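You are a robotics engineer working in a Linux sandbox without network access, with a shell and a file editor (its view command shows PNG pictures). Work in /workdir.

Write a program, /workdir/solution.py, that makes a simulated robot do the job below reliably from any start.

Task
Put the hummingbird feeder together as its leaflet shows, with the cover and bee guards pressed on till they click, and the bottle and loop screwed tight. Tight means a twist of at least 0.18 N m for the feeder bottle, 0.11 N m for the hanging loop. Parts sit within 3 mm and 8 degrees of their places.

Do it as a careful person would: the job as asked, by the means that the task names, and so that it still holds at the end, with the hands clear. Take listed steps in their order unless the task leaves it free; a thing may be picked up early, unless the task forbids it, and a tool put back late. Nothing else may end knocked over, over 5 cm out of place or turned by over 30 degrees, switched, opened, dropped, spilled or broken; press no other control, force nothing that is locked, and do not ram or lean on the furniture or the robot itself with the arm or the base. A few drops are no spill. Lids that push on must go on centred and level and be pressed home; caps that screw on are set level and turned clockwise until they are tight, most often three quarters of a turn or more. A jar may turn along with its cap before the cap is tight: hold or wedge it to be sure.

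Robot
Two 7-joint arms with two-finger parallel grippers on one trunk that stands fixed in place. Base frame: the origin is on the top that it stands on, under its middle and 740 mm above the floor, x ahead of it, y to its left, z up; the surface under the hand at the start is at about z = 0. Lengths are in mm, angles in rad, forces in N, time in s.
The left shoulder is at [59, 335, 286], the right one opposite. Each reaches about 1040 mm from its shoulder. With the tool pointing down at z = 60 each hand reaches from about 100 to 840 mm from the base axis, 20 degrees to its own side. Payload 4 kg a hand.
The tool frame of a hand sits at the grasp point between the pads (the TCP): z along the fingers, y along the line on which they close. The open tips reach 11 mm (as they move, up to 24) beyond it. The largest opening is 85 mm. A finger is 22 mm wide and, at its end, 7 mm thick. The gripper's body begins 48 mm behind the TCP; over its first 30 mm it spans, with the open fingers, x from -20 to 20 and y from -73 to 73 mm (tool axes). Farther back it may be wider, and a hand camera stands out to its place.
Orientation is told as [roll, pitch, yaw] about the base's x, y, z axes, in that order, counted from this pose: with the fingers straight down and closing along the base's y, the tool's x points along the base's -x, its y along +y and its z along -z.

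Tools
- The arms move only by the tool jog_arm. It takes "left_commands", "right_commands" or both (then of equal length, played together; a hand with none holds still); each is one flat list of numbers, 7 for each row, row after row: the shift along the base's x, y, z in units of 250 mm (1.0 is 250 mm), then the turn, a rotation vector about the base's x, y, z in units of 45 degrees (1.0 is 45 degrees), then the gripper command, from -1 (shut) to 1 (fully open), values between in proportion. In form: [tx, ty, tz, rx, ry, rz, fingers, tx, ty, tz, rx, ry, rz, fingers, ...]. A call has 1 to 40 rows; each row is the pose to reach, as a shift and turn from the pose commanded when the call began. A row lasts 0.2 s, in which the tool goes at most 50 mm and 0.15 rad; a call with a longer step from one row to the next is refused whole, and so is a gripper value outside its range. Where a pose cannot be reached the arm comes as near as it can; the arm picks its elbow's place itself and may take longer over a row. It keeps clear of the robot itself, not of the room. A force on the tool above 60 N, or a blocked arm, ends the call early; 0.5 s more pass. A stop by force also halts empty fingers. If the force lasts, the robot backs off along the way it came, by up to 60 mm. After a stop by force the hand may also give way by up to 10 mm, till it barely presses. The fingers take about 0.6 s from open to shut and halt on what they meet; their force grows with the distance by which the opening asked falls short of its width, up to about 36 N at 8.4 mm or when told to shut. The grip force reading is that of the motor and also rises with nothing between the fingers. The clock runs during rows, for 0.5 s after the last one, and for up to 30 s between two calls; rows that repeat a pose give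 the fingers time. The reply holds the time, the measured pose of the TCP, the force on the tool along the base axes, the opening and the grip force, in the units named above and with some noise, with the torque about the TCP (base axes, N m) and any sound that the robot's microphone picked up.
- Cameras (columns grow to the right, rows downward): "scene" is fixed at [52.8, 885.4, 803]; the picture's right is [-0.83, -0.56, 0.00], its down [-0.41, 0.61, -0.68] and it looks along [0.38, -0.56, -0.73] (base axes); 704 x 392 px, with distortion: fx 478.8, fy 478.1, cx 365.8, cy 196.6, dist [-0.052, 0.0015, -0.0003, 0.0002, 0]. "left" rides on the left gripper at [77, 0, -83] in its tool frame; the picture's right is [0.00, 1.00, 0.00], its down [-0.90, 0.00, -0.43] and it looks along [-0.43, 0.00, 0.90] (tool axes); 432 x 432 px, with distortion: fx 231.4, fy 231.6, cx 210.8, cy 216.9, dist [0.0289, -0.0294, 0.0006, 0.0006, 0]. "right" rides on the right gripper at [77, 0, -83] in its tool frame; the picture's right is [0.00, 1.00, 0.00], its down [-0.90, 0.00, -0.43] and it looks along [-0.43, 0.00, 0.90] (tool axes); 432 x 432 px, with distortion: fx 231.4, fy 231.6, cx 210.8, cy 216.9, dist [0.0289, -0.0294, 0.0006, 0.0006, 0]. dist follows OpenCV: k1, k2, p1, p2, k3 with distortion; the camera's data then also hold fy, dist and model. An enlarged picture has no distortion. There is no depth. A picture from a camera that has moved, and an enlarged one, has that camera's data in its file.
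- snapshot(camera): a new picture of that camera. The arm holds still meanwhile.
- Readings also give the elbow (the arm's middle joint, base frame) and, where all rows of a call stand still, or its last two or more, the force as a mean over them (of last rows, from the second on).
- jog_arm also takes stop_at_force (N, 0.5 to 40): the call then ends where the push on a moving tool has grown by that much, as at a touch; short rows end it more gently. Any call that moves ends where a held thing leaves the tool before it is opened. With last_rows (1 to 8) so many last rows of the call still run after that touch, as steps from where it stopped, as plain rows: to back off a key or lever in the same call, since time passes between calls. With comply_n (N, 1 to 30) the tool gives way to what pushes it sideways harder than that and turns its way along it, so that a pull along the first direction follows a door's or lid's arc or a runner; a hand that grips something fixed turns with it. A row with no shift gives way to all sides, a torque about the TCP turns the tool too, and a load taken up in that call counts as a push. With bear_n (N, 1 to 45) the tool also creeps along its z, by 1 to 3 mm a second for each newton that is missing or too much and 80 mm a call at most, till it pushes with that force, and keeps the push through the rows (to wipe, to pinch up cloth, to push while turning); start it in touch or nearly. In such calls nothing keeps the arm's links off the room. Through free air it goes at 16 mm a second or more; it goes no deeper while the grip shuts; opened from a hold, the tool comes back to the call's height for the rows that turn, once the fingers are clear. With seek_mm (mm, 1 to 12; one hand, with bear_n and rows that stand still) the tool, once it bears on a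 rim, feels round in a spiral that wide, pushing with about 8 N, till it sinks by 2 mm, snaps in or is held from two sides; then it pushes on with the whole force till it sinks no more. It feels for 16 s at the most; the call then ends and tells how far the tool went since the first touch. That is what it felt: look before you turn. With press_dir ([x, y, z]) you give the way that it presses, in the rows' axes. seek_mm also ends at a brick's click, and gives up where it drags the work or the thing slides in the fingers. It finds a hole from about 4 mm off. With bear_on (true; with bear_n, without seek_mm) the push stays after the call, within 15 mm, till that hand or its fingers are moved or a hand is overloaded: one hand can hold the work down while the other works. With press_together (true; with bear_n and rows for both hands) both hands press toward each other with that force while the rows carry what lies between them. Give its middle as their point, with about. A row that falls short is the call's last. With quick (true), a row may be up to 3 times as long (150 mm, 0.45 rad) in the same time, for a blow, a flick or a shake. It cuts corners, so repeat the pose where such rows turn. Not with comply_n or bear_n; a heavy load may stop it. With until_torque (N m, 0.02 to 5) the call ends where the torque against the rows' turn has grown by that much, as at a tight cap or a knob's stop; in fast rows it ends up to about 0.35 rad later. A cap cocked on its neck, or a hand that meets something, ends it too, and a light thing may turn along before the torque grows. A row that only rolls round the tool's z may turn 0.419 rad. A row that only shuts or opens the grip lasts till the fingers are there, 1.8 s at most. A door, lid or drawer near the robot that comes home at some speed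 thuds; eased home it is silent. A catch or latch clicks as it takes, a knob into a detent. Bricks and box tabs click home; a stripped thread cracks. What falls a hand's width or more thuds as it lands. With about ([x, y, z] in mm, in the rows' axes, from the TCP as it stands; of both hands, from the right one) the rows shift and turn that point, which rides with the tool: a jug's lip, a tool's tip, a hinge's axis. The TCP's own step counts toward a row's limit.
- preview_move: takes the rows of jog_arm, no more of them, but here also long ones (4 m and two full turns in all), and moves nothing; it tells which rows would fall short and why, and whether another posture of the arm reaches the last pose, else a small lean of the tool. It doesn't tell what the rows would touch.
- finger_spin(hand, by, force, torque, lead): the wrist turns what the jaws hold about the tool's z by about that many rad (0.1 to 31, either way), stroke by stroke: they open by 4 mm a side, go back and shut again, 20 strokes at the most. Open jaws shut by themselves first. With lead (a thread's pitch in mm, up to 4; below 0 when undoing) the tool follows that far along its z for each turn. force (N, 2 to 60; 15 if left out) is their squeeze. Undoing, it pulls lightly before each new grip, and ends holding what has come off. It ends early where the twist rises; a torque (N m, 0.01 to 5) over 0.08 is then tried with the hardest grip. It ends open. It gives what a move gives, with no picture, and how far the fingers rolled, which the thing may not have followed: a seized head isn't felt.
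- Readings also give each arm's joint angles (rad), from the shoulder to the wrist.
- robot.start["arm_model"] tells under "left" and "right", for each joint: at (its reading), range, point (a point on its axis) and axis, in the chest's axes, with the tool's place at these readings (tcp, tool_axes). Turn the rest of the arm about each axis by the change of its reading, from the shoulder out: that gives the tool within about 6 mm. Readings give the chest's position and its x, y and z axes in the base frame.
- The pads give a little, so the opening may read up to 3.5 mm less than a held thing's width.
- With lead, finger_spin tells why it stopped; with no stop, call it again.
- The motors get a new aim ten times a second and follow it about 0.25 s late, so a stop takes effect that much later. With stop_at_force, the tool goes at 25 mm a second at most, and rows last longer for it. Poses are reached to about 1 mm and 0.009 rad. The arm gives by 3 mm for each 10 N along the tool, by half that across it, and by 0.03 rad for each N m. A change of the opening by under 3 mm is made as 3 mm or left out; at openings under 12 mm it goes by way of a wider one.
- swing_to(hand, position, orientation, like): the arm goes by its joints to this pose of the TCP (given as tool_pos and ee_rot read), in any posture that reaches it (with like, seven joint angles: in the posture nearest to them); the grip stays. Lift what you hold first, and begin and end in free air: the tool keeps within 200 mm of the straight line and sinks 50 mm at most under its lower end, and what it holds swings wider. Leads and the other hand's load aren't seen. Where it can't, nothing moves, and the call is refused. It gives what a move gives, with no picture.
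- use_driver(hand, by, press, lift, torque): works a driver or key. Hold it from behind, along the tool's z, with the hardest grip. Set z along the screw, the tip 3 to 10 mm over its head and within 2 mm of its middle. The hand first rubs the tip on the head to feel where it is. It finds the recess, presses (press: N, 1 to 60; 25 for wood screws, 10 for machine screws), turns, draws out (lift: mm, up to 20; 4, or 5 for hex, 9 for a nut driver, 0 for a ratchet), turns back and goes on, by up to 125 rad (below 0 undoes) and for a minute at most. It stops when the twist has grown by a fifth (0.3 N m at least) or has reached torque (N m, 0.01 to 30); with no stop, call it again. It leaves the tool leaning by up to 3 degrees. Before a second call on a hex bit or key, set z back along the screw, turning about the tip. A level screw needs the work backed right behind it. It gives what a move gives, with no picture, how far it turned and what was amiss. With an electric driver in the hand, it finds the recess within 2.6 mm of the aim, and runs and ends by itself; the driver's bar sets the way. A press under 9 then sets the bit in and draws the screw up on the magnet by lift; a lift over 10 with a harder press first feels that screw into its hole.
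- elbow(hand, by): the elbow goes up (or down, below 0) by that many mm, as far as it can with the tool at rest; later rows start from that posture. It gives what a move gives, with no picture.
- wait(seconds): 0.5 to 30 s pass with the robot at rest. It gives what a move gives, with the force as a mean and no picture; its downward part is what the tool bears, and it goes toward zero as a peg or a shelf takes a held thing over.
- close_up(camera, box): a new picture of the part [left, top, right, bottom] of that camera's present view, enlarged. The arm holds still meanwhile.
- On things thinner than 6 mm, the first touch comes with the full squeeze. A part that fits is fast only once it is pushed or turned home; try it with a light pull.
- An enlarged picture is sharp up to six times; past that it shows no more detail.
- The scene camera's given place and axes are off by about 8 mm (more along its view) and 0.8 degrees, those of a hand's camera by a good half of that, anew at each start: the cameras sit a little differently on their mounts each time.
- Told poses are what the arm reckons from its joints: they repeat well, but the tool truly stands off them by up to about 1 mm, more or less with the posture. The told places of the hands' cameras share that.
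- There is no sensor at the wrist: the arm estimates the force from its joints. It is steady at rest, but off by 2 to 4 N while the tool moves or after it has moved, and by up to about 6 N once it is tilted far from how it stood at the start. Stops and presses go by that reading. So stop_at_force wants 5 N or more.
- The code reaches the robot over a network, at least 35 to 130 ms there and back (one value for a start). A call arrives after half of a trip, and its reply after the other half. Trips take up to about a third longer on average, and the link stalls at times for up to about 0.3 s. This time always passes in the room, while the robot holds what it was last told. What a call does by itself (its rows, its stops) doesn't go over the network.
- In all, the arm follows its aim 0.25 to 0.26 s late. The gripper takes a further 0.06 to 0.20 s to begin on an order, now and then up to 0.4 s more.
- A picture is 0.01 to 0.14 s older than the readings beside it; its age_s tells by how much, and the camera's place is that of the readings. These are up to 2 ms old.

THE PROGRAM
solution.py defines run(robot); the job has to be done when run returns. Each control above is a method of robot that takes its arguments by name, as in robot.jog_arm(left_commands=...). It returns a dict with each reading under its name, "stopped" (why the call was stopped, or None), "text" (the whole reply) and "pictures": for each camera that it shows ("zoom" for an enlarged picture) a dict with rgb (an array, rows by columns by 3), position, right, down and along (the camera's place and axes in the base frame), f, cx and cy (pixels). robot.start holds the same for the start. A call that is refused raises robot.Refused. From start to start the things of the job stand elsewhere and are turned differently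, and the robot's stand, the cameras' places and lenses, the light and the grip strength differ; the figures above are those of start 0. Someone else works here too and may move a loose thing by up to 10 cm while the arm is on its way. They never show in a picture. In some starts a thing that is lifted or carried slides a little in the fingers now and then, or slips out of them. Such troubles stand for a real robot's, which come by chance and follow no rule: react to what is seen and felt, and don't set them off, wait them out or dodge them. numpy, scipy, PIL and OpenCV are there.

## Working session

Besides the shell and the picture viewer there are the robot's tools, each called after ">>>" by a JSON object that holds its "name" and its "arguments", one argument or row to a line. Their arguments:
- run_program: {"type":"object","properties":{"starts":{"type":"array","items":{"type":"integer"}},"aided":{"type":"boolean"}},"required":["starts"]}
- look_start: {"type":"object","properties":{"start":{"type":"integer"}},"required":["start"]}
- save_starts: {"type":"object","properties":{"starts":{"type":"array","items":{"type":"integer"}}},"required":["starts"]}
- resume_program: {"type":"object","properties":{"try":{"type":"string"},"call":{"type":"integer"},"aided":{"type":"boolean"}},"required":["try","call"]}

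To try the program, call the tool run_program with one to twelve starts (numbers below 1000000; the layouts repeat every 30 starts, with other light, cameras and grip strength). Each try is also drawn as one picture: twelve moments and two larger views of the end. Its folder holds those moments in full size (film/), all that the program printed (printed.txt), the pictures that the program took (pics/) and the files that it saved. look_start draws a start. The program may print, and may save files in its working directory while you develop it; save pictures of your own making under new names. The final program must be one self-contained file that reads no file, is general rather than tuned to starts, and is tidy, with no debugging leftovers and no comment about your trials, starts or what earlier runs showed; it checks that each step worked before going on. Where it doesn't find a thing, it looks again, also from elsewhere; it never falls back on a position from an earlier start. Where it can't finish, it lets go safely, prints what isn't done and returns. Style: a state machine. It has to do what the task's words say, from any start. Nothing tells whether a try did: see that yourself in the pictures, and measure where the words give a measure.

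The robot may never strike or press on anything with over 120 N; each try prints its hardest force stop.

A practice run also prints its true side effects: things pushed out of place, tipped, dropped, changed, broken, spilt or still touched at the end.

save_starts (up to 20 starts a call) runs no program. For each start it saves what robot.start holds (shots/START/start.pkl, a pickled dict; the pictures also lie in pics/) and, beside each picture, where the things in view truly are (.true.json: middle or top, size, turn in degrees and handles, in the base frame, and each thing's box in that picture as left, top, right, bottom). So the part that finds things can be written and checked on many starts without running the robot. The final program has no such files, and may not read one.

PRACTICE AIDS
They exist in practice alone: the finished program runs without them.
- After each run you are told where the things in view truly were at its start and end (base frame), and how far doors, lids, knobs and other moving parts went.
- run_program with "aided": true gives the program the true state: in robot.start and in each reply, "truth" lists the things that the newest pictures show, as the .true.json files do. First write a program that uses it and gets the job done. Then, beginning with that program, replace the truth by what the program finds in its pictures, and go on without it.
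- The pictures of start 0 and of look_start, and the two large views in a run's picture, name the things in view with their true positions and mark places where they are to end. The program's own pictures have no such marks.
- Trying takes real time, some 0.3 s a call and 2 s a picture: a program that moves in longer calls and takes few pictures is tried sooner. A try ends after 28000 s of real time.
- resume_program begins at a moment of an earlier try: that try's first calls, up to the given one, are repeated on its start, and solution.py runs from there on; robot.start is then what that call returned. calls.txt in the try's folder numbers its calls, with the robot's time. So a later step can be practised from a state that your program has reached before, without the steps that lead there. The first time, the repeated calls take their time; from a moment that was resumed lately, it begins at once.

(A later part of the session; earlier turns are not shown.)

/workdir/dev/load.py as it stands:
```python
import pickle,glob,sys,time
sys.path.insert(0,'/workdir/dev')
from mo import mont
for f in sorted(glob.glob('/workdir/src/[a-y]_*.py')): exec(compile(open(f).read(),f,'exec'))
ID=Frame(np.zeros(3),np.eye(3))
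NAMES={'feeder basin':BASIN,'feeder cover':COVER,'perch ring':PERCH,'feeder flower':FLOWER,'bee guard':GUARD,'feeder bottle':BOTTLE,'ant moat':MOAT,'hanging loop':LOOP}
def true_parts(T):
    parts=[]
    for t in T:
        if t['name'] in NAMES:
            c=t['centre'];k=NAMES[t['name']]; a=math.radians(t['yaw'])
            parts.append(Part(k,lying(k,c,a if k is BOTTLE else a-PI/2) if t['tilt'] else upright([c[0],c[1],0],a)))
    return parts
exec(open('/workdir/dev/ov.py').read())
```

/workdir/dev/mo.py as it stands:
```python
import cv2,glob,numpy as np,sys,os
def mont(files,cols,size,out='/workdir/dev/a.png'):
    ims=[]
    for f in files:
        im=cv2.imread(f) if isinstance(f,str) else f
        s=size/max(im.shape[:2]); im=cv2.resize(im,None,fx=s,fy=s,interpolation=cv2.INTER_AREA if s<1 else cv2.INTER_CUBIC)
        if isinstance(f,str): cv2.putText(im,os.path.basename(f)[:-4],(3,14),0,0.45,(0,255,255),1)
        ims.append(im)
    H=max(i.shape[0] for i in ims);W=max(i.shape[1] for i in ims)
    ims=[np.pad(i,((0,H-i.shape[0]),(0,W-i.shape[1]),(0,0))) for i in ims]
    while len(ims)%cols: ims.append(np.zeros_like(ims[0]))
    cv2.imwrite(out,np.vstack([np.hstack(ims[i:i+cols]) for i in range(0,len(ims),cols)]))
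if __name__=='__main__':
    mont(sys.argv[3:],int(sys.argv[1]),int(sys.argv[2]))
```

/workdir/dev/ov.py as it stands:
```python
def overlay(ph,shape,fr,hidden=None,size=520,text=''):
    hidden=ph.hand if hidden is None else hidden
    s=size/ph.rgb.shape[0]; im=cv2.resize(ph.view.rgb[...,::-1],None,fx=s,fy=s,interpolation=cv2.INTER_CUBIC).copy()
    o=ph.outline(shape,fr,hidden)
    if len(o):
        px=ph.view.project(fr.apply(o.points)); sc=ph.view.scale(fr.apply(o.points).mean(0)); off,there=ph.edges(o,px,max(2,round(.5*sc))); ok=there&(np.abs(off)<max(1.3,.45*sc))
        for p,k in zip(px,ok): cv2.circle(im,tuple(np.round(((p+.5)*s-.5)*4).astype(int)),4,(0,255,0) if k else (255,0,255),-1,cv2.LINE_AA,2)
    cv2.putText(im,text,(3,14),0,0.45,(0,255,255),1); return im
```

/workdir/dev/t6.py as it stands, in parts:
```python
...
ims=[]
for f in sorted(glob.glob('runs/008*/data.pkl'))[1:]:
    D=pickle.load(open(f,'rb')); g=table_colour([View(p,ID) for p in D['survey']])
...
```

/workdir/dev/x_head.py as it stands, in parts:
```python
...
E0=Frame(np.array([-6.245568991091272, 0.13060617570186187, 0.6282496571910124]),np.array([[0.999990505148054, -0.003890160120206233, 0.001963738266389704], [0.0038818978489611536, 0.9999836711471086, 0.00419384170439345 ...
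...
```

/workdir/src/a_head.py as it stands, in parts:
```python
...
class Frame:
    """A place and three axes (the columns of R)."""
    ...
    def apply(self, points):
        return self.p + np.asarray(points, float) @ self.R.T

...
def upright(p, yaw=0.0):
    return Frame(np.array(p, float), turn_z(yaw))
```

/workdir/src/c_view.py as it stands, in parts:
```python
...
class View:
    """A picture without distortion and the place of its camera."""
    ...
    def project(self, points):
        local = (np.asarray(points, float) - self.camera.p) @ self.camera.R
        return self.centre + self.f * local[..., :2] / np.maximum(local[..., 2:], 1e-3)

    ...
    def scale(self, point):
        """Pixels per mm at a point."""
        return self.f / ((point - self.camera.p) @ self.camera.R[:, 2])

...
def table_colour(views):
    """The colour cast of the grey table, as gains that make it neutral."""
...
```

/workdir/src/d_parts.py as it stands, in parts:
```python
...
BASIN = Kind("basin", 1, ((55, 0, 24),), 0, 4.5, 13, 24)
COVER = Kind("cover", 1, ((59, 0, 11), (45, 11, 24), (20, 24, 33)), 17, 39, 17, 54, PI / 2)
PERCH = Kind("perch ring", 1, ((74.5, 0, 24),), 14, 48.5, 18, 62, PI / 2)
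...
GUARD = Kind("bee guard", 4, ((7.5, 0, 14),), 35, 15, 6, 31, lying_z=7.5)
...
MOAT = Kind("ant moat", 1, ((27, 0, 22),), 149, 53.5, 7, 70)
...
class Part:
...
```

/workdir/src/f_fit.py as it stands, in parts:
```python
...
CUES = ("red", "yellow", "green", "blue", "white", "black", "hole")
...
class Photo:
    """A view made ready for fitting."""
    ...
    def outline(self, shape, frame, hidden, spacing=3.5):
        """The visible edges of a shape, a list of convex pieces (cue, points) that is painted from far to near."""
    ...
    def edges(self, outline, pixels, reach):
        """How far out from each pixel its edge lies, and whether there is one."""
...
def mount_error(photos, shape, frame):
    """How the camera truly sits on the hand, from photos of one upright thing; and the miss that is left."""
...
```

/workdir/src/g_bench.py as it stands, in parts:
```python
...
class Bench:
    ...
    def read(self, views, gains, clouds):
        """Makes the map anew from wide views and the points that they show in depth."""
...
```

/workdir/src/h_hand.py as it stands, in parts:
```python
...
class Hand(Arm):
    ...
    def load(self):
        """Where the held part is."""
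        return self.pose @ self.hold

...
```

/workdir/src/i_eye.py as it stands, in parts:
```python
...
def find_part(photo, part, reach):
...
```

View /workdir/dev/a.png

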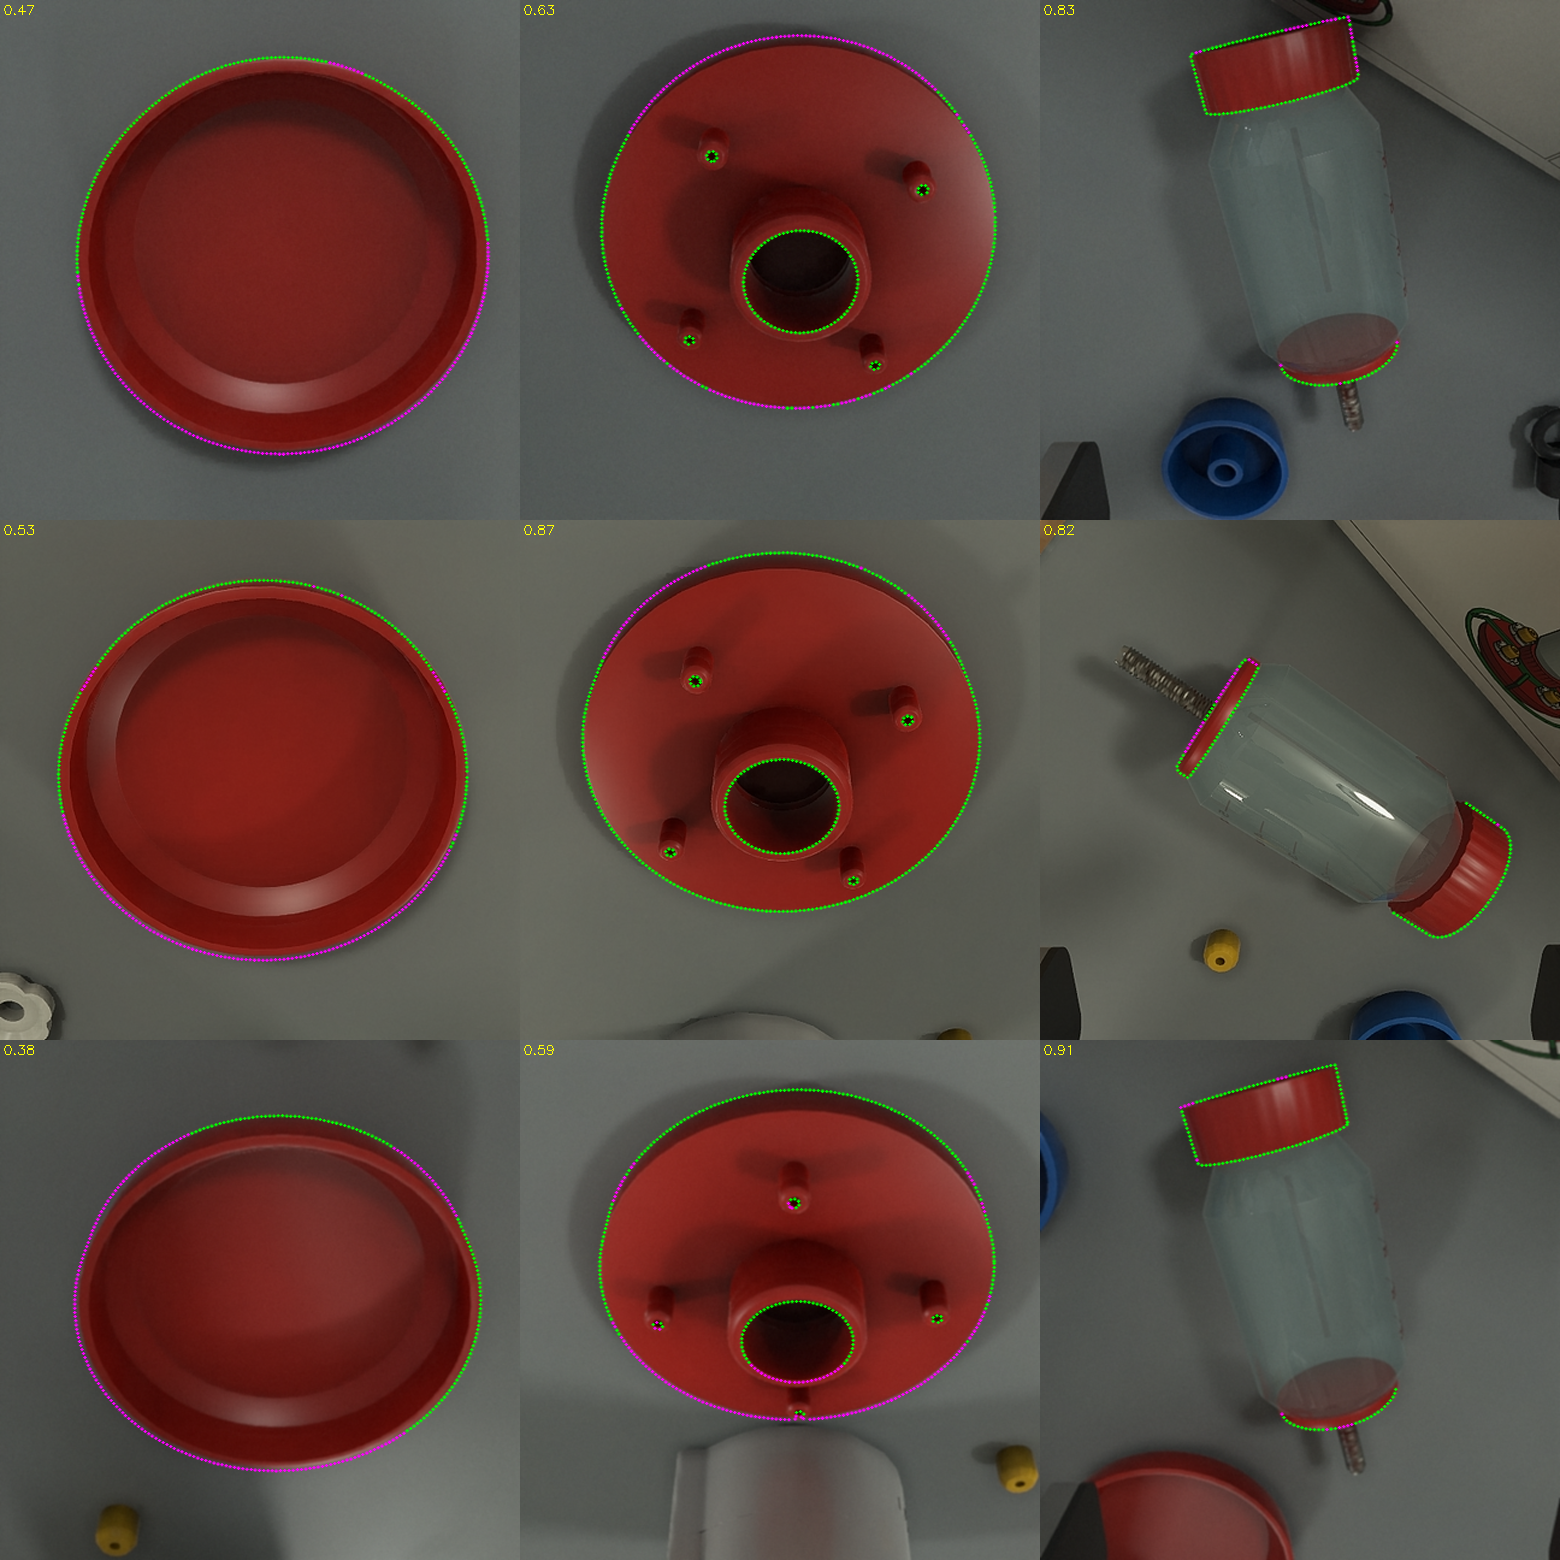

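```bash
cd /workdir; cat dev/geo.py | head -70; cat dev/e_collect.py | head -60; python3 - <<'E'
import json
t=json.load(open('/workdir/shots/0/pics/000_scene.true.json'))
for x in t['things']: print(x)
E
```

```text
exec(open('/workdir/dev/load.py').read())
def lathe(*profile,at=(0,0,0),count=48): return np.vstack([circle(r,z,count) for r,z in profile])+at
def spun(points,count,first=0.0): return [points@turn_z(first+k*TAU/count).T for k in range(count)]
def hoop(radius,thick,count):
    sec=circle(thick,0,10)[:,[0,2,1]]+[radius,0,0]
    return spun(np.vstack([sec,sec@turn_z(TAU/count).T]),count)
def bar(x0,x1,half,z0,z1): return np.array([(x,y,z) for x in (x0,x1) for y in (-half,half) for z in (z0,z1)],float)
G={
'guard':(dict(r=7.3,z=11,r2=5.5,h=2.0,H=14),lambda g:[('yellow',lathe((g['r'],0),(g['r'],g['z']),(g['r2'],g['H']))),('hole',lathe((g['h'],g['H'])))]),
'flower':(dict(c=7.,r=8.,h=4.45,z=6.5,H=10),lambda g:[('white',p) for p in spun(lathe((g['r'],g['H']),at=(g['c'],0,0)),5)]+[('hole',lathe((g['h'],g['z'])))]),
'basin':(dict(r=55,r0=45,z=20,H=24),lambda g:[('red',lathe((g['r0'],0),(g['r'],g['z']),(g['r'],g['H'])))]),
'cover':(dict(r=59,z=10.5,r0=59,n=20,ni=16,H=33,c=41,p=24,ph=1.5),lambda g:[('red',lathe((g['r0'],0),(g['r'],g['z']),count=72)),('red',lathe((g['n'],g['z']),(g['n'],g['H']-1))),('hole',lathe((g['ni'],g['H'])))]+[('hole',p) for p in spun(lathe((g['ph'],g['p']),at=(g['c'],0,0),count=16),4)]),
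'perch':(dict(R=72,t=2.3,z=2.3,h=24.5,z0=14.5,z1=24,w=2,s0=15,s1=19),lambda g:[('green',p+[0,0,g['z']]) for p in hoop(g['R'],g['t'],32)]+[('green',p) for p in spun(bar(22,67,g['w'],g['s0'],g['s1']),4,PI/4)]+[('green',lathe((g['h'],g['z0']),(g['h'],g['z1'])))]),
'moat':(dict(r=26,r0=22,H=22,z=21,h=4.35,t=22),lambda g:[('blue',lathe((g['r0'],0),(g['r'],g['z']),(g['r']-1,g['H']))),('hole',lathe((g['h'],g['t'])))]),
'bottle':(dict(r=24.5,c=17,k=22,k0=108,k1=113),lambda g:[('red',lathe((g['r'],0),(g['r'],g['c']))),(None,lathe((21,g['c']+1),(28,32),(28,102),(21,g['k0']-1))),('red',lathe((g['k'],g['k0']),(g['k'],g['k1']))),(None,lathe((3.5,g['k1']),(3.5,145)))]),
'loop':(dict(r=10,n=16,R=11,t=2.8,c=28),lambda g:[('black',lathe((g['r'],0),(g['r'],g['n'])))]+[('black',p[:,[2,0,1]]+[0,0,g['c']]) for p in hoop(g['R'],g['t'],16)]),
}
def draw(ph,shape,fr,hid=None):
    im=ph.view.rgb[...,::-1].copy(); o=ph.outline(shape,fr,ph.hand if hid is None else hid)
    if len(o):
        px=ph.view.project(fr.apply(o.points)); off,th=ph.edges(o,px,3)
        for p,a,b in zip(px,off,th): cv2.circle(im,tuple(np.round(p*8).astype(int)),6,(0,255,0) if b and abs(a)<1.5 else (255,0,255),-1,shift=3)
    im[ph.hand]=im[ph.hand]//2+np.uint8([60,0,0])
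    return im
def learn(name,photos,frame,slack,free,spin=False):
    g,make=G[name]; g=dict(g)
    frs=[Frame(frame.p,frame.R@turn_z(a)) for a in (np.arange(12)*TAU/60 if spin else [0])]
    frame=photos[0].search(make(g),frs,3,photos[0].hand); slack=np.array(slack,float)
    for span in (2,1.5,1,1,.6,.6,.5):
        data=[]
        for ph in photos:
            sh=make(g); o=ph.outline(sh,frame,ph.hand); px=ph.view.project(frame.apply(o.points)); sc=ph.view.scale(frame.p)
            off,th=ph.edges(o,px,max(2,round(span*sc)))
            allp=np.vstack([p for c,p in sh]); idx=np.argmin(((o.points[:,None]-allp)**2).sum(2),1)
            data.append((ph,o,px+off[:,None]*o.normals,th,idx,allp,sc))
        def un(x):
            h=dict(g); 
            for k,v in zip(free,x[6:]): h[k]+=v
            return Frame(frame.p+x[:3]*slack[:3],rotation(x[3:6]*slack[3:])@frame.R),h
        def res(x):
            fr,h=un(x); a=np.vstack([p for c,p in make(h)]); r=[x*0.1]
            for ph,o,e,th,idx,allp,sc in data: r.append((((ph.view.project(fr.apply(o.points+a[idx]-allp[idx]))-e)*o.normals).sum(1)/sc)[th])
            return np.concatenate(r)
        s=optimize.least_squares(res,np.zeros(6+len(free)),loss='cauchy',f_scale=span/4,diff_step=None); frame,g=un(s.x)
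    print(name,frame.p.round(2),'yaw',round(math.degrees(math.atan2(frame.R[1,1],frame.R[0,1]))-90,1),'axis',frame.R[:,2].round(3),{k:round(float(v),2) for k,v in g.items()},'med',np.median(np.abs(s.fun)).round(3))
    G[name]=(g,make)
    return [draw(ph,make(g),frame) for ph in photos]
E=Frame(*pickle.load(open('/workdir/dev/E0.pkl','rb')))
if __name__=='__main__':
    P=pickle.load(open('runs/012_start0/pics.pkl','rb'))
    gains=table_colour([View(p[1],E) for p in P[:15]])
    for it in range(2):
        g,make=G['guard']; t=time.time()
        E,miss=mount_error([Photo(View(p[1],ID),gains) for p in P[:15]],make(g),upright([382,171,0])); print(E.p.round(2),rotation_vector(E.R).round(4),miss,time.time()-t)
        learn('guard',[Photo(View(p[1],E),gains) for p in P[:19]],upright([382,171,0]),(1,1,0,0,0,0),['r','z','r2','h'])
    pickle.dump((E.p,E.R),open('dev/E0.pkl','wb'))
    def ph(*tags): return [Photo(View(p[1],E,p[3]),gains) for p in P if p[0] in tags]
    flat=(1,1,0,0,0,0.1); d=math.radians; ims=[]
    ims+=learn('guard',ph('guard','cal'),upright([382,171,0]),(1,1,0,0,0,0),['r','z','r2','h','H'])[15:19:3]
    ims+=learn('flower',ph('flower'),upright([408,285,0]),flat,['c','r','h','z','H'],True)[::3]
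    ims+=learn('basin',ph('basin'),upright([289,342,0]),flat,['r','r0','z','H'])[::2]
    ims+=learn('cover',ph('cover','neck'),upright([196,485,0],d(-93)),flat,['r','z','r0','ni','H','c','p','ph'])[::3]
    ims+=learn('perch',ph('perch','hub'),upright([263,168,0],d(-84)),flat,['R','t','z','h','z0','z1','w','s0','s1'])[::3]
    ims+=learn('moat',ph('moat'),upright([479,519,0]),flat,['r','r0','H','z','h','t'])[::3]
    ims+=learn('bottle',ph('bottle','collar','cap'),lying(BOTTLE,[407,631],d(27)),(1,1,1,.1,.1,.1),['r','c','k','k0','k1'])[::2]
    ims+=learn('loop',ph('loop'),lying(LOOP,[461,219],d(10-90)),(1,1,1,.1,.1,.1),['r','n','R','t','c'])[::3]
    mont(ims,5,380)
import pickle,time
NAMES={'feeder basin':BASIN,'feeder cover':COVER,'perch ring':PERCH,'feeder flower':FLOWER,'bee guard':GUARD,'feeder bottle':BOTTLE,'ant moat':MOAT,'hanging loop':LOOP}
def run(robot):
    R=Arm(robot,'right'); L=Arm(robot,'left'); T=list(robot.start['truth'])
    def note(r):
        for t in r['truth']:
            if not any(o['name']==t['name'] and norm(np.subtract(o['centre'],t['centre']))<3 for o in T): T.append(t)
    high=R.aim.moved(UP*(430-R.aim.p[2]))
    a=tool_pose([450,-350,430],-0.8); b=tool_pose([250,-650,430],-1.6)
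    R.follow(line(R.aim,high)+line(high,a)+line(a,b))
    L.reply=R.reply
    st=[np.array([520+20*(-1)**i,math.radians(35-11*i),370,-0.5,0]) for i in range(10)]
    st+=[np.array([250+20*(-1)**i,math.radians(-65+20*i),330,-PI,0]) for i in range(8)]
    now=L.polar_now(); up=now.copy(); up[2]=370
    L.follow(L.arc([now,up])); out=[]; log=[]
    for s in st:
        path=L.arc([L.polar_now(),s]); w=L.follow(path); L.raise_elbow()
        if w: log.append(w)
        r=robot.snapshot(camera='left'); note(r); out.append(r['pictures']['left'])
    cols=[[60,330,48,340],[60,-330,48,340],[0,0,70,500]]
    parts=[]
    for t in T:
        c=t['centre']
        if t['name']=='feeder leaflet':
            for x in range(0,200,10):
                for y in range(-210,211,10): cols.append([c[0]-96+x,c[1]+y,4,min(265,x*1.73+10)])
        elif t['name'] in NAMES:
            k=NAMES[t['name']]; a=math.radians(t['yaw'])
            parts.append(Part(k,lying(k,c,a if k is BOTTLE else a-PI/2) if t['tilt'] else upright([c[0],c[1],0],a)))
        elif t['foot_top_z'][0]<5: cols.append([c[0],c[1],max(t['size'][:2])/2,t['foot_top_z'][1]])
    cols=np.array(cols,float)
    def world(skip=None): return np.vstack([cols]+[p.columns() for p in parts if p is not skip])
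    def route(goal,gap):
        a,b=L.polar_now(),L.polar(goal); balls=hand_balls(gap); W=world()
        need=min(15,clearance([L.aim,goal],balls,W).min()-1)
        for h in (0,130,200,290):
            for via in (0,1):
                z=max(a[2],b[2],h); a1=a.copy();a1[2]=z;b1=b.copy();b1[2]=z
                a2=a1.copy();a2[0]=380;b2=b1.copy();b2[0]=380
                path=L.arc([a,a1,a2,b2,b1,b] if via else [a,a1,b1,b])
                if clearance(path,balls,W).min()>=need and L.reaches(path): return path
    def zoom(c,rad):
        v=View(dict(out[0],position=(L.pose@CAMERA_MOUNT).p,**dict(zip(('right','down','along'),(L.pose@CAMERA_MOUNT).R.T))),Frame(np.zeros(3),np.eye(3)))
        u=v.project(c); h=min(215,max(36,v.scale(c)*rad)); u=np.clip(u,h,432-h)
        r=robot.close_up(camera='left',box=[int(x) for x in (*(u-h),*(u+h))]); return r['pictures']['zoom'],r['truth']
    looks=[]; rng=np.random.default_rng(int(T[0]['centre'][0]))
    g=min((p for p in parts if p.kind is GUARD),key=lambda p:abs(L.polar(p.frame)[0]-380)+(p.frame.p[0]>450)*200)
    c=g.frame.apply([0,0,14])
    for tw in (-0.8,-2.4,-3.9,-5.4):
        for off,h in (([0,0],60),([50,30],170)):
            pose=tool_pose(c+UP*h,L.polar(g.frame)[1]+tw); pose=pose.moved(-pose.R@[*off,0])
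            path=route(pose,85) if clearance([pose],hand_balls(85),world())[0]>10 and L.strain(pose)<9 else None
            if path: L.follow(path); looks.append(('cal',g.frame,*zoom(c,10)))
    for p in sorted(parts,key=lambda p:L.polar(p.frame)[1]):
        k=p.kind; cand=[]; W=world(p); balls=hand_balls(k.opening if k is not LOOP else 44)
        for yaw in np.arange(24)*TAU/24:
            for lean in np.radians([0,8,-8,16,-16,24,-24,32,-32,40,-40]):
                pt=p.middle if k not in (COVER,PERCH) else p.frame.apply([0,0,25])
                pose=grip_pose(pt,k.grip_z if p.stands else 6,k.width,yaw,lean); s=max(L.strain(pose),L.strain(pose.back(70)))
                if s<9:
{'name': 'feeder basin', 'centre': [289.0, 342.0, 12.0], 'size': [110.0, 110.0, 24.0], 'yaw': -92.0, 'tilt': 0, 'foot_top_z': [0.0, 24.0], 'box': [394, 229, 449, 276]}
{'name': 'perch ring', 'centre': [263.0, 168.0, 12.0], 'size': [149.0, 149.0, 24.0], 'yaw': -84.0, 'tilt': 0, 'foot_top_z': [0.0, 24.0], 'box': [435, 184, 502, 235]}
{'name': 'feeder flower', 'centre': [351.0, 486.0, 5.0], 'size': [30.0, 30.0, 10.0], 'yaw': -149.0, 'tilt': 0, 'foot_top_z': [0.0, 10.0], 'box': [347, 283, 361, 299]}
{'name': 'feeder flower', 'centre': [408.0, 285.0, 5.0], 'size': [30.0, 30.0, 10.0], 'yaw': -116.0, 'tilt': 0, 'foot_top_z': [0.0, 10.0], 'box': [379, 207, 393, 218]}
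{'name': 'feeder flower', 'centre': [521.0, 35.0, 5.0], 'size': [30.0, 30.0, 10.0], 'yaw': 140.0, 'tilt': 0, 'foot_top_z': [0.0, 10.0], 'box': [394, 129, 406, 138]}
{'name': 'feeder flower', 'centre': [542.0, 130.0, 5.0], 'size': [30.0, 30.0, 10.0], 'yaw': 59.0, 'tilt': 0, 'foot_top_z': [0.0, 10.0], 'box': [368, 146, 380, 155]}
{'name': 'ant moat', 'centre': [479.0, 519.0, 11.0], 'size': [51.0, 54.0, 22.0], 'yaw': -110.0, 'tilt': 0, 'foot_top_z': [0.0, 22.0], 'box': [278, 256, 305, 284]}
{'name': 'feeder cover', 'centre': [196.0, 485.0, 17.0], 'size': [118.0, 118.0, 33.0], 'yaw': -93.0, 'tilt': 0, 'foot_top_z': [0.0, 33.0], 'box': [393, 302, 460, 364]}
{'name': 'bee guard', 'centre': [406.0, 542.0, 7.0], 'size': [15.0, 15.0, 14.0], 'yaw': 133.0, 'tilt': 0, 'foot_top_z': [0.0, 14.0], 'box': [310, 293, 318, 303]}
{'name': 'bee guard', 'centre': [406.0, 386.0, 7.0], 'size': [15.0, 15.0, 14.0], 'yaw': -103.0, 'tilt': 0, 'foot_top_z': [0.0, 14.0], 'box': [357, 239, 364, 249]}
{'name': 'bee guard', 'centre': [496.0, 330.0, 7.0], 'size': [15.0, 15.0, 14.0], 'yaw': 160.0, 'tilt': 0, 'foot_top_z': [0.0, 14.0], 'box': [337, 204, 344, 213]}
{'name': 'bee guard', 'centre': [382.0, 170.0, 7.0], 'size': [15.0, 15.0, 14.0], 'yaw': -14.0, 'tilt': 0, 'foot_top_z': [0.0, 14.0], 'box': [419, 183, 425, 191]}
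{'name': 'feeder bottle', 'centre': [407.0, 631.0, 28.0], 'size': [56.0, 56.0, 145.0], 'yaw': 27.0, 'tilt': 90, 'foot_top_z': [0.0, 56.0], 'box': [241, 309, 324, 346]}
{'name': 'hanging loop', 'centre': [461.0, 219.0, 10.0], 'size': [30.0, 20.0, 43.0], 'yaw': 10.0, 'tilt': 90, 'foot_top_z': [0.0, 20.0], 'box': [374, 178, 388, 193]}
{'name': 'feeder leaflet', 'centre': [634.0, 460.0, 133.0], 'size': [420.0, 193.0, 265.0], 'yaw': -90.0, 'tilt': 0, 'foot_top_z': [0.0, 265.0], 'box': [112, 63, 347, 314]}
{'name': 'sealing ring', 'centre': [385.0, -20.0, 5.0], 'size': [42.0, 44.0, 10.0], 'yaw': -90.0, 'tilt': 0, 'foot_top_z': [0.0, 10.0], 'box': [448, 135, 466, 149]}
```

```bash
cd /workdir; cat > dev/t7.py <<'E'
exec(open('/workdir/dev/load.py').read())
np.set_printoptions(precision=2,suppress=True,linewidth=200)
def resid(ph,shape,fr,span=1.5):
    o=ph.outline(shape,fr,ph.hand); px=ph.view.project(fr.apply(o.points)); sc=ph.view.scale(fr.p)
    off,th=ph.edges(o,px,max(2,round(span*sc))); return o,off/sc,th
def rep(ph,k,fr,tag):
    r=find_part(ph,Part(k,fr),8); o,off,th=resid(ph,k.shape,r.frame)
    key=[(CUES[c],round(float(np.hypot(*p[:2]))),round(p[2])) for c,p in zip(o.cues,o.points)]
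    out=[]
    for kk,n in Counter(key).most_common(6):
        m=np.array([q==kk for q in key])&th
        if n>8: out.append('%s n%d %.2f±%.2f'%(kk,m.sum(),np.median(off[m]) if m.any() else 9,np.std(off[m]) if m.any() else 9))
    print(tag,k.name[:5],'camz %.0f'%ph.view.camera.p[2],r.frame.p[:2]-fr.p[:2],'%.2f'%r.support,*out)
for f in sorted(glob.glob('runs/008*/data.pkl')):
    D=pickle.load(open(f,'rb')); g=table_colour([View(p,ID) for p in D['survey']])
    cal=[l for l in D['looks'] if l[0]=='cal']; E,miss=mount_error([Photo(View(l[2],ID),g) for l in cal],GUARD.shape,Frame(*cal[0][1]))
    print(f,len(cal),E and E.p,miss)
    if E is None: continue
    for k in (BASIN,COVER,PERCH,MOAT):
      for tag,fr,z,T in D['looks']:
        if tag==k.name: rep(Photo(View(z,E),g),k,Frame(*fr),'  ')
P=pickle.load(open('runs/012_start0/pics.pkl','rb'));E=Frame(*pickle.load(open('/workdir/dev/E0.pkl','rb'))); g=table_colour([View(p[1],E) for p in P[:15]])
for p in P:
    if p[0]=='basin': rep(Photo(View(p[1],E,p[3]),g),BASIN,upright([289,342,0]),'012')
    if p[0] in('cover','neck'): rep(Photo(View(p[1],E,p[3]),g),COVER,upright([196,485,0],math.radians(-93)),'012')
E
python3 dev/t7.py
```

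```text
runs/008_start18/data.pkl 8 [-1.83 -0.05 -1.75] 0.11460067351971069
   basin camz 250 [0.05 0.14] 0.54 ('red', 55, 24) n234 -0.39±0.30 ('red', 54, 12) n61 -0.46±0.22
   cover camz 242 [-0.18 -0.61] 0.77 ('red', 59, 11) n179 -0.22±0.31 ('red', 59, 0) n98 -0.81±0.19 ('hole', 16, 33) n80 -0.05±0.07 ('hole', 42, 24) n10 -0.08±0.05 ('hole', 40, 24) n10 0.05±0.05
   perch camz 252 [0.15 0.52] 0.85 ('green', 74, 3) n151 -0.12±0.29 ('green', 69, 3) n146 -0.02±0.55 ('green', 70, 1) n97 0.01±0.21 ('green', 74, 4) n92 -0.04±0.52 ('green', 24, 24) n54 0.11±0.72 ('green', 24, 14) n35 -0.42±0.19
   ant m camz 187 [ 0.22 -0.34] 0.83 ('blue', 27, 21) n165 -0.01±0.05 ('blue', 24, 0) n54 -0.77±0.36 ('hole', 4, 22) n39 0.02±0.11
runs/008_start27/data.pkl 8 [-5.82  0.48 -0.42] 0.1199093837125526
   basin camz 249 [-0.34 -0.54] 0.47 ('red', 55, 24) n236 -0.67±0.38 ('red', 54, 12) n61 -0.23±0.30
   cover camz 241 [ 0.53 -0.01] 0.63 ('red', 59, 11) n184 -0.41±0.14 ('red', 59, 0) n95 -0.94±0.28 ('hole', 16, 33) n81 -0.12±0.08 ('hole', 40, 24) n11 0.12±0.08 ('hole', 42, 24) n10 -0.29±0.10
   perch camz 239 [ 0.43 -1.75] 0.87 ('green', 74, 3) n151 -0.18±0.15 ('green', 69, 3) n140 0.05±0.27 ('green', 70, 1) n106 0.14±0.58 ('green', 74, 4) n100 -0.42±0.33 ('green', 24, 24) n48 -0.07±0.15 ('green', 24, 14) n40 -0.41±0.30
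   ant m camz 186 [ 0.4  -0.73] 0.95 ('blue', 27, 21) n165 -0.02±0.11 ('blue', 24, 0) n54 0.14±0.34 ('hole', 4, 22) n39 0.03±0.06
runs/008_start5/data.pkl 8 [-1.19  2.22 -0.84] 0.12215201314777754
   basin camz 240 [-0.39  0.85] 0.53 ('red', 55, 24) n190 -0.74±0.53 ('red', 54, 12) n95 -0.16±0.26
   cover camz 226 [0.16 0.11] 0.87 ('red', 59, 11) n166 -0.17±0.06 ('red', 59, 0) n108 -0.46±0.30 ('hole', 16, 33) n78 -0.02±0.05 ('hole', 42, 24) n11 -0.01±0.05 ('hole', 40, 24) n11 0.05±0.05
   perch camz 252 [0.57 0.45] 0.87 ('green', 74, 3) n153 0.01±0.08 ('green', 69, 3) n141 -0.13±0.60 ('green', 70, 1) n111 -0.01±0.09 ('green', 74, 4) n94 0.05±0.41 ('green', 24, 24) n53 0.22±0.09 ('green', 24, 14) n36 -0.57±0.39
   ant m camz 187 [0.37 0.08] 0.91 ('blue', 27, 21) n164 0.01±0.04 ('blue', 24, 0) n54 -0.49±0.49 ('hole', 4, 22) n39 0.05±0.13
runs/008_start8/data.pkl 8 [-4.18  0.13 -2.15] 0.07410760422633678
   basin camz 223 [-0.38  0.26] 0.38 ('red', 55, 24) n167 -0.88±0.53 ('red', 54, 12) n107 -0.57±0.67
   cover camz 205 [-1.2  -1.15] 0.59 ('red', 59, 11) n141 -0.66±0.21 ('red', 59, 0) n117 -0.08±0.22 ('hole', 16, 33) n72 -0.07±0.37 ('hole', 42, 24) n9 -0.28±0.39 ('hole', 40, 24) n9 -0.39±0.46
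   perch camz 241 [-0.44  0.13] 0.82 ('green', 74, 3) n141 -0.22±0.23 ('green', 69, 3) n139 0.06±0.18 ('green', 70, 1) n105 0.34±0.49 ('green', 74, 4) n102 -0.68±0.33 ('green', 24, 24) n47 -0.27±0.13 ('green', 24, 14) n41 -0.57±0.25
   ant m camz 187 [-0.7  -0.13] 0.99 ('blue', 27, 21) n162 -0.03±0.10 ('blue', 24, 0) n54 0.02±0.13 ('hole', 4, 22) n38 -0.06±0.09
012 basin camz 184 [-0.64  0.57] 1.00 ('red', 55, 24) n320 -0.13±0.13
012 basin camz 184 [-1.11  0.51] 0.72 ('red', 55, 24) n309 -0.33±0.25
012 basin camz 143 [-0.62  0.49] 0.95 ('red', 55, 24) n213 -0.06±0.16
012 cover camz 172 [-0.04  0.57] 1.00 ('red', 59, 11) n269 -0.08±0.10 ('hole', 16, 33) n93 -0.04±0.07 ('hole', 42, 24) n14 -0.02±0.05 ('hole', 40, 24) n12 -0.14±0.09
012 cover camz 173 [0.06 0.6 ] 1.00 ('red', 59, 11) n273 0.00±0.11 ('hole', 16, 33) n94 0.01±0.20 ('hole', 40, 24) n12 -0.21±0.11 ('hole', 42, 24) n11 0.04±0.09 ('hole', 41, 24) n9 -0.07±0.08
012 cover camz 172 [-0.1   0.41] 1.00 ('red', 59, 11) n269 -0.11±0.12 ('hole', 16, 33) n94 -0.04±0.12 ('hole', 40, 24) n13 -0.11±0.09 ('hole', 42, 24) n12 -0.01±0.12
012 cover camz 143 [-0.01  0.62] 1.00 ('red', 59, 11) n189 -0.03±0.08 ('hole', 16, 33) n96 -0.02±0.06 ('hole', 40, 24) n14 -0.16±0.10 ('hole', 42, 24) n13 0.06±0.12
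012 cover camz 138 [-0.06  0.7 ] 1.00 ('red', 59, 11) n137 -0.02±0.04 ('hole', 16, 33) n133 0.03±0.03 ('hole', 40, 24) n17 -0.01±0.09 ('hole', 42, 24) n12 0.10±0.06 ('hole', 41, 24) n10 0.03±0.02
012 cover camz 138 [0.13 0.39] 1.00 ('red', 59, 11) n137 -0.05±0.03 ('hole', 16, 33) n132 0.02±0.06 ('hole', 40, 24) n15 0.00±0.09 ('hole', 41, 24) n11 0.08±0.07 ('hole', 42, 24) n10 0.10±0.06
012 cover camz 107 [0.06 0.79] 1.00 ('red', 59, 11) n129 0.01±0.05 ('hole', 16, 33) n129 0.05±0.03 ('hole', 42, 24) n13 0.17±0.15 ('hole', 40, 24) n13 0.04±0.13
```

```bash
cd /workdir; for i in 8 9 10 13; do echo "--- x$i"; cat dev/x$i.py; done; cat dev/mo.py
```

```text
--- x8
def run(robot):
    x=X(robot); L=x.L; S=np.array([402,80,0.]); L.asked=0; tot=0
    def stroke(n,step,N,rest=1,**o):
        nonlocal tot
        a=L.aim; L.follow([Frame(a.p,turn_z(-step*k)@a.R) for k in list(range(1,n+1))+[n]*rest],bear_n=N,**o); L.aim=L.pose; tot+=(a.yaw-L.pose.yaw+.1)%TAU-.1
        x.scene(S+UP*80,110); b=x.find('feeder bottle',S); c=x.find('feeder cover',S); n=x.find('feeder basin',S); p=x.find('perch ring',S)
        print('%.2f'%tot,L.read('tool_pos'),L.read('force'),L.read('moment'),heard(L),b['yaw'],b['foot_top_z'][0],b['tilt'],c['yaw'],c['centre'],n and n['yaw'],p['yaw'])
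    def regrip(back,foot):
        L.shift([0,0,0.3*L.read('force')[2]]); x.show('unloaded'); L.fingers(74); x.show('open')
        x.photo(np.r_[L.pose.p[:2],foot+70],75,'regrip'); F=x.loc('bottle',upright([*L.pose.p[:2],foot]),(3,3,0,0,0,0),4); x.tell('feeder bottle',S)
        a=Frame(F.p+UP*108-x.bias,L.aim.R); n=round(back/0.4); L.go(a); a=L.aim; L.follow([Frame(a.p,turn_z(0.4*k)@a.R) for k in list(range(1,n+1))+[n]]); L.fingers(0); x.show('regrip')
    stroke(20,0.3,15); regrip(6,42.4); stroke(15,0.3,25)
    for i in range(4): stroke(3,0.1,25,2)
    regrip(4,38.8)
    for i in range(12): stroke(2,0.1,30,3)
    x.save()
--- x9
def run(robot):
    x=X(robot); L=x.L; R=x.R; S=np.array([402,79,0.]); L.asked=0; R.asked=0; d=math.radians; tot=0
    def T():
        x.scene(S+UP*80,130); b=x.find('feeder bottle',S); c=x.find('feeder cover',S); n=x.find('feeder basin',S); p=x.find('perch ring',S); g=x.find('bee guard',[400,38])
        return ('T',b['foot_top_z'][0],b['tilt'],'cov',c['yaw'],c['centre'][:2],'rel',wrap(b['yaw']-c['yaw'],360),g['tilt'])
    def stroke(n,step,N,rest=1,**o):
        nonlocal tot
        a=L.aim; y=L.pose.yaw; path=[Frame(a.p,turn_z(-step*k)@a.R) for k in list(range(1,n+1))+[n]*rest]
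        L.follow(path,**(dict(bear_n=N) if N else {}),**o); 
        if not L.reply['stopped']: L.aim=path[-1]
        tot+=(y-L.pose.yaw+.1)%TAU-.1
        m=[L.read('moment')[2]]+[robot.wait(seconds=0.5)['left_moment'][2] for i in range(3 if not N else 0)]
        print('%.3f'%tot,L.read('tool_pos'),L.read('force'),'M %.2f'%np.mean(m),L.reply['right_force'],heard(L),*T())
    def regrip(back,foot):
        L.aim=L.pose; L.shift([0,0,0.3*L.read('force')[2]]); L.fingers(74)
        x.photo(np.r_[L.pose.p[:2],foot+70],75,'regrip'); F=x.loc('bottle',upright([*L.pose.p[:2],foot]),(3,3,0,0,0,0),4)
        a=Frame(F.p+UP*108-x.bias,L.aim.R); n=round(back/0.4); L.go(a); a=L.aim; L.follow([Frame(a.p,turn_z(0.4*k)@a.R) for k in list(range(1,n+1))+[n]]); L.fingers(0); x.show('regrip')
    stroke(20,0.3,8); regrip(6,42.4); stroke(15,0.3,8); regrip(3,39.5); stroke(6,0.3,8); 
    stroke(38,0.03,0,2,until_torque=0.25)
    for i in range(12): stroke(1,0.03,0,2)
    robot.snapshot(camera='right'); robot.snapshot(camera='scene'); x.save()
--- x10
def run(robot):
    x=X(robot); L=x.L; R=x.R; S=np.array([410,77,0.]); d=math.radians
    L.fingers(76); L.shift([0,0,90]); R.fingers(26); R.go(R.aim.back(25).moved(UP*15)); R.shift([0,-60,120]); L.reply=R.reply
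    x.photo(S+UP*80,90,'asm'); x.tell('feeder bottle',S); x.tell('feeder cover',S); x.tell('perch ring',S)
    c=np.array([479,519,0.]); L.asked=70; g=grip_pose(c+UP*20,7,54,-PI/2+0.3,0)
    x.to(g.back(60),240); x.photo(c+UP*12,45,'moat'); F=x.loc('ant moat',upright(c)); g=grip_pose(F.p+UP*20,7,54,g.yaw,0).moved(-x.bias)
    L.go(g.back(25)); L.go(g,step=5,stop_at_force=8); L.fingers(0); x.show('grip'); H=L.aim.moved(x.bias).inverse()@F; L.shift([0,0,60])
    x.to(upright(S+UP*195,-2.0)@H.inverse(),240); x.photo(S+UP*175,60,'moat over'); F=x.ph.view.tool@H; print('H',F.p); x.loc('ant moat',F,(1,1,1,.02,.02,0),0,pivot=20); x.tell('ant moat',S)
    B=x.loc('bottle',upright(S+UP*38),hide=[('ant moat',F)]); x.tell('feeder bottle',S)
    L.go(L.aim.moved(np.r_[(B.p-F.p)[:2],0])); z0=L.aim.p[2]-F.p[2]; L.shift([0,0,-50],step=2,stop_at_force=6); x.show('low'); print('foot',L.pose.p[2]-z0)
    L.fingers(70); L.shift([0,0,70]); x.photo(S+UP*165,50,'moat on'); x.tell('ant moat',S)
    # loop
    F=Frame(np.array([457.4,240.6,10]),lying(LOOP,[0,0],d(-80.3)).R); lean=d(45); m=8/(math.sin(lean)+math.cos(lean)); L.asked=44
    g=tool_pose(F.apply([0,0,27.9]),d(-80.3),lean); g=g.moved(g.R@[11-m,0,m-tip_reach(28)]*[1,1,1]); print('corners',g.apply([[11,0,23.6],[-11,0,23.6]]),L.strain(g))
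    if g.apply([-11,0,23.6])[2]>3: print('wrong side')
    x.to(g.moved(UP*60),240); x.photo(F.apply([0,0,20]),35,'loop'); F2=x.loc('hanging loop',F,(3,3,0,0,0,.1),pivot=20); g=(F2@F.inverse()@g).moved(-x.bias)
    L.go(g.back(20)); L.go(g,step=4,stop_at_force=8); x.show('down'); L.fingers(0); x.show('grip'); H=L.aim.moved(x.bias).inverse()@F2; L.shift([0,0,60]); x.photo(F.apply([0,0,20])+UP*60,35,'loop held'); x.tell('hanging loop',F.p)
    spot=np.array([380,360,0.]); best=None
    for a in np.arange(24)*TAU/24:
        p=upright(spot,a)@H.inverse(); s=L.strain(p)
        if p.R[0,2]>-0.1 and (best is None or s<best[0]): best=(s,p)
    p=best[1]; print(L.polar(p)); x.to(p.moved(UP*20),130); x.photo(spot+UP*40,35,'upright'); x.tell('hanging loop',spot)
    L.go(p.moved(UP*5)); L.go(p.moved(-UP*4),step=1,stop_at_force=5); x.show('set'); L.fingers(44); L.go(L.aim.back(50)); x.photo(spot+UP*20,35,'stands'); t=x.tell('hanging loop',spot)
    F=p@H; yaw=F.yaw+PI/2; yaw=min((yaw,yaw+PI),key=lambda y:abs(L.polar(tool_pose(spot,y))[3]+PI)); L.asked=36
    g=grip_pose(spot+UP*10,4,20,yaw,0); x.to(g.back(60),130); x.photo(spot+UP*20,35,'top'); F=x.loc('hanging loop',Frame(spot,F.R),(3,3,0,0,0,.1)); g=grip_pose(F.p+UP*10,4,20,yaw,0).moved(-x.bias)
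    L.go(g.back(42)); L.go(g,step=5,stop_at_force=8); L.fingers(0); x.show('grip'); H=L.aim.moved(x.bias).inverse()@F; L.shift([0,0,60])
    g=grip_pose(B.p+UP*10,4+192,20,L.polar(B)[1]-0.6,0); x.to(g,240); x.photo(S+UP*180,50,'loop over'); F=x.ph.view.tool@H; print('H',F.p); x.loc('hanging loop',F,(1,1,1,.02,.02,0.02),0,pivot=10); x.tell('hanging loop',S)
    M=x.loc('ant moat',upright(np.r_[B.p[:2],149]),hide=[('hanging loop',F)],shape=SHAPES['ant moat'][:1]); B=x.loc('bottle',B,reach=0,hide=[('ant moat',M)])
    L.go(L.aim.moved(np.r_[(M.p-F.p)[:2],0])); z0=L.aim.p[2]-F.p[2]; L.shift([0,0,-25],step=1.5,stop_at_force=6); x.show('low'); print('foot',L.pose.p[2]-z0); x.scene(S+UP*130,110); x.tell('hanging loop',S)
    x.save()
--- x13
def run(robot):
    x=X(robot); L=x.L; R=x.R; S=np.array([413,78,0.]); L.asked=0; R.asked=26; d=math.radians; tot=0
    def T():
        x.scene(S+UP*110,140); b=x.find('feeder bottle',S); c=x.find('feeder cover',S); l=x.find('hanging loop',S); m=x.find('ant moat',S)
        return ('T',l['foot_top_z'][0],'rel',wrap(l['yaw']-b['yaw'],360),'b',b['centre'][:2],b['tilt'],'cov',c['yaw'],'b-c',wrap(b['yaw']-c['yaw'],360))
    def stroke(n,step,N,rest=2,**o):
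        nonlocal tot
        a=L.aim; y=L.pose.yaw; path=[Frame(a.p,turn_z(-step*k)@a.R) for k in list(range(1,n+1))+[n]*rest]
        L.follow(path,**(dict(bear_n=N) if N else {}),**o); L.aim=L.pose
        tot+=(y-L.pose.yaw+.1)%TAU-.1
        print('%.3f'%tot,L.read('force'),'M',L.read('moment')[2],'Rt %.2f'%(np.array(L.reply['right_mean force'])@tan),L.reply['right_force'],heard(L)[1:],*T())
    print(L.polar(L.aim),L.read('joint angles'))
    b=d(-58); tan=heading(b-PI/2); g=tool_pose([0,0,0],b,d(60)); g=g.moved(S+41*heading(b)+UP*40.5-g.apply([-10,0,tip_reach(15)]))
    print(R.strain(g),R.strain(g.back(40)))
    R.go(g.back(40).moved(UP*110),rest=1); R.go(g.back(40),rest=1); print(R.pose.p-R.aim.p, R.go(g,step=4,stop_at_force=7), R.pose.p-g.p); print(R.fingers(0),R.read('joint angles')); L.reply=R.reply
    stroke(1,0,15)
    for i in range(16): stroke(1,0.06,15)
    robot.snapshot(camera='right'); x.save()
import cv2,glob,numpy as np,sys,os
def mont(files,cols,size,out='/workdir/dev/a.png'):
    ims=[]
    for f in files:
        im=cv2.imread(f) if isinstance(f,str) else f
        s=size/max(im.shape[:2]); im=cv2.resize(im,None,fx=s,fy=s,interpolation=cv2.INTER_AREA if s<1 else cv2.INTER_CUBIC)
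        if isinstance(f,str): cv2.putText(im,os.path.basename(f)[:-4],(3,14),0,0.45,(0,255,255),1)
        ims.append(im)
    H=max(i.shape[0] for i in ims);W=max(i.shape[1] for i in ims)
    ims=[np.pad(i,((0,H-i.shape[0]),(0,W-i.shape[1]),(0,0))) for i in ims]
    while len(ims)%cols: ims.append(np.zeros_like(ims[0]))
    cv2.imwrite(out,np.vstack([np.hstack(ims[i:i+cols]) for i in range(0,len(ims),cols)]))
if __name__=='__main__':
    mont(sys.argv[3:],int(sys.argv[1]),int(sys.argv[2]))
```

```bash
cd /workdir; python3 - <<'E'
exec(open('/workdir/dev/load.py').read())
ims=[]
for r in ('021','022','018','017'):
    try: P=pickle.load(open(f'runs/{r}_start0/pics.pkl','rb'))
    except Exception as e: print(e); continue
    print(r,[p[0] for p in P])
    for p in P:
        if p[0] in('asm','moat over','moat on','loop over','regrip','top','stands'):
            im=p[1]['rgb'][...,::-1].copy(); cv2.putText(im,r+p[0],(3,14),0,0.5,(0,255,255),1); ims.append(im)
mont(ims[:9],3,440)
E
```

```text
021 ['regrip', 'regrip']
022 ['asm', 'moat', 'moat over', 'moat on', 'loop', 'loop held', 'upright', 'stands', 'top', 'loop over']
[Errno 2] No such file or directory: 'runs/018_start0/pics.pkl'
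[Errno 2] No such file or directory: 'runs/017_start0/pics.pkl'
```

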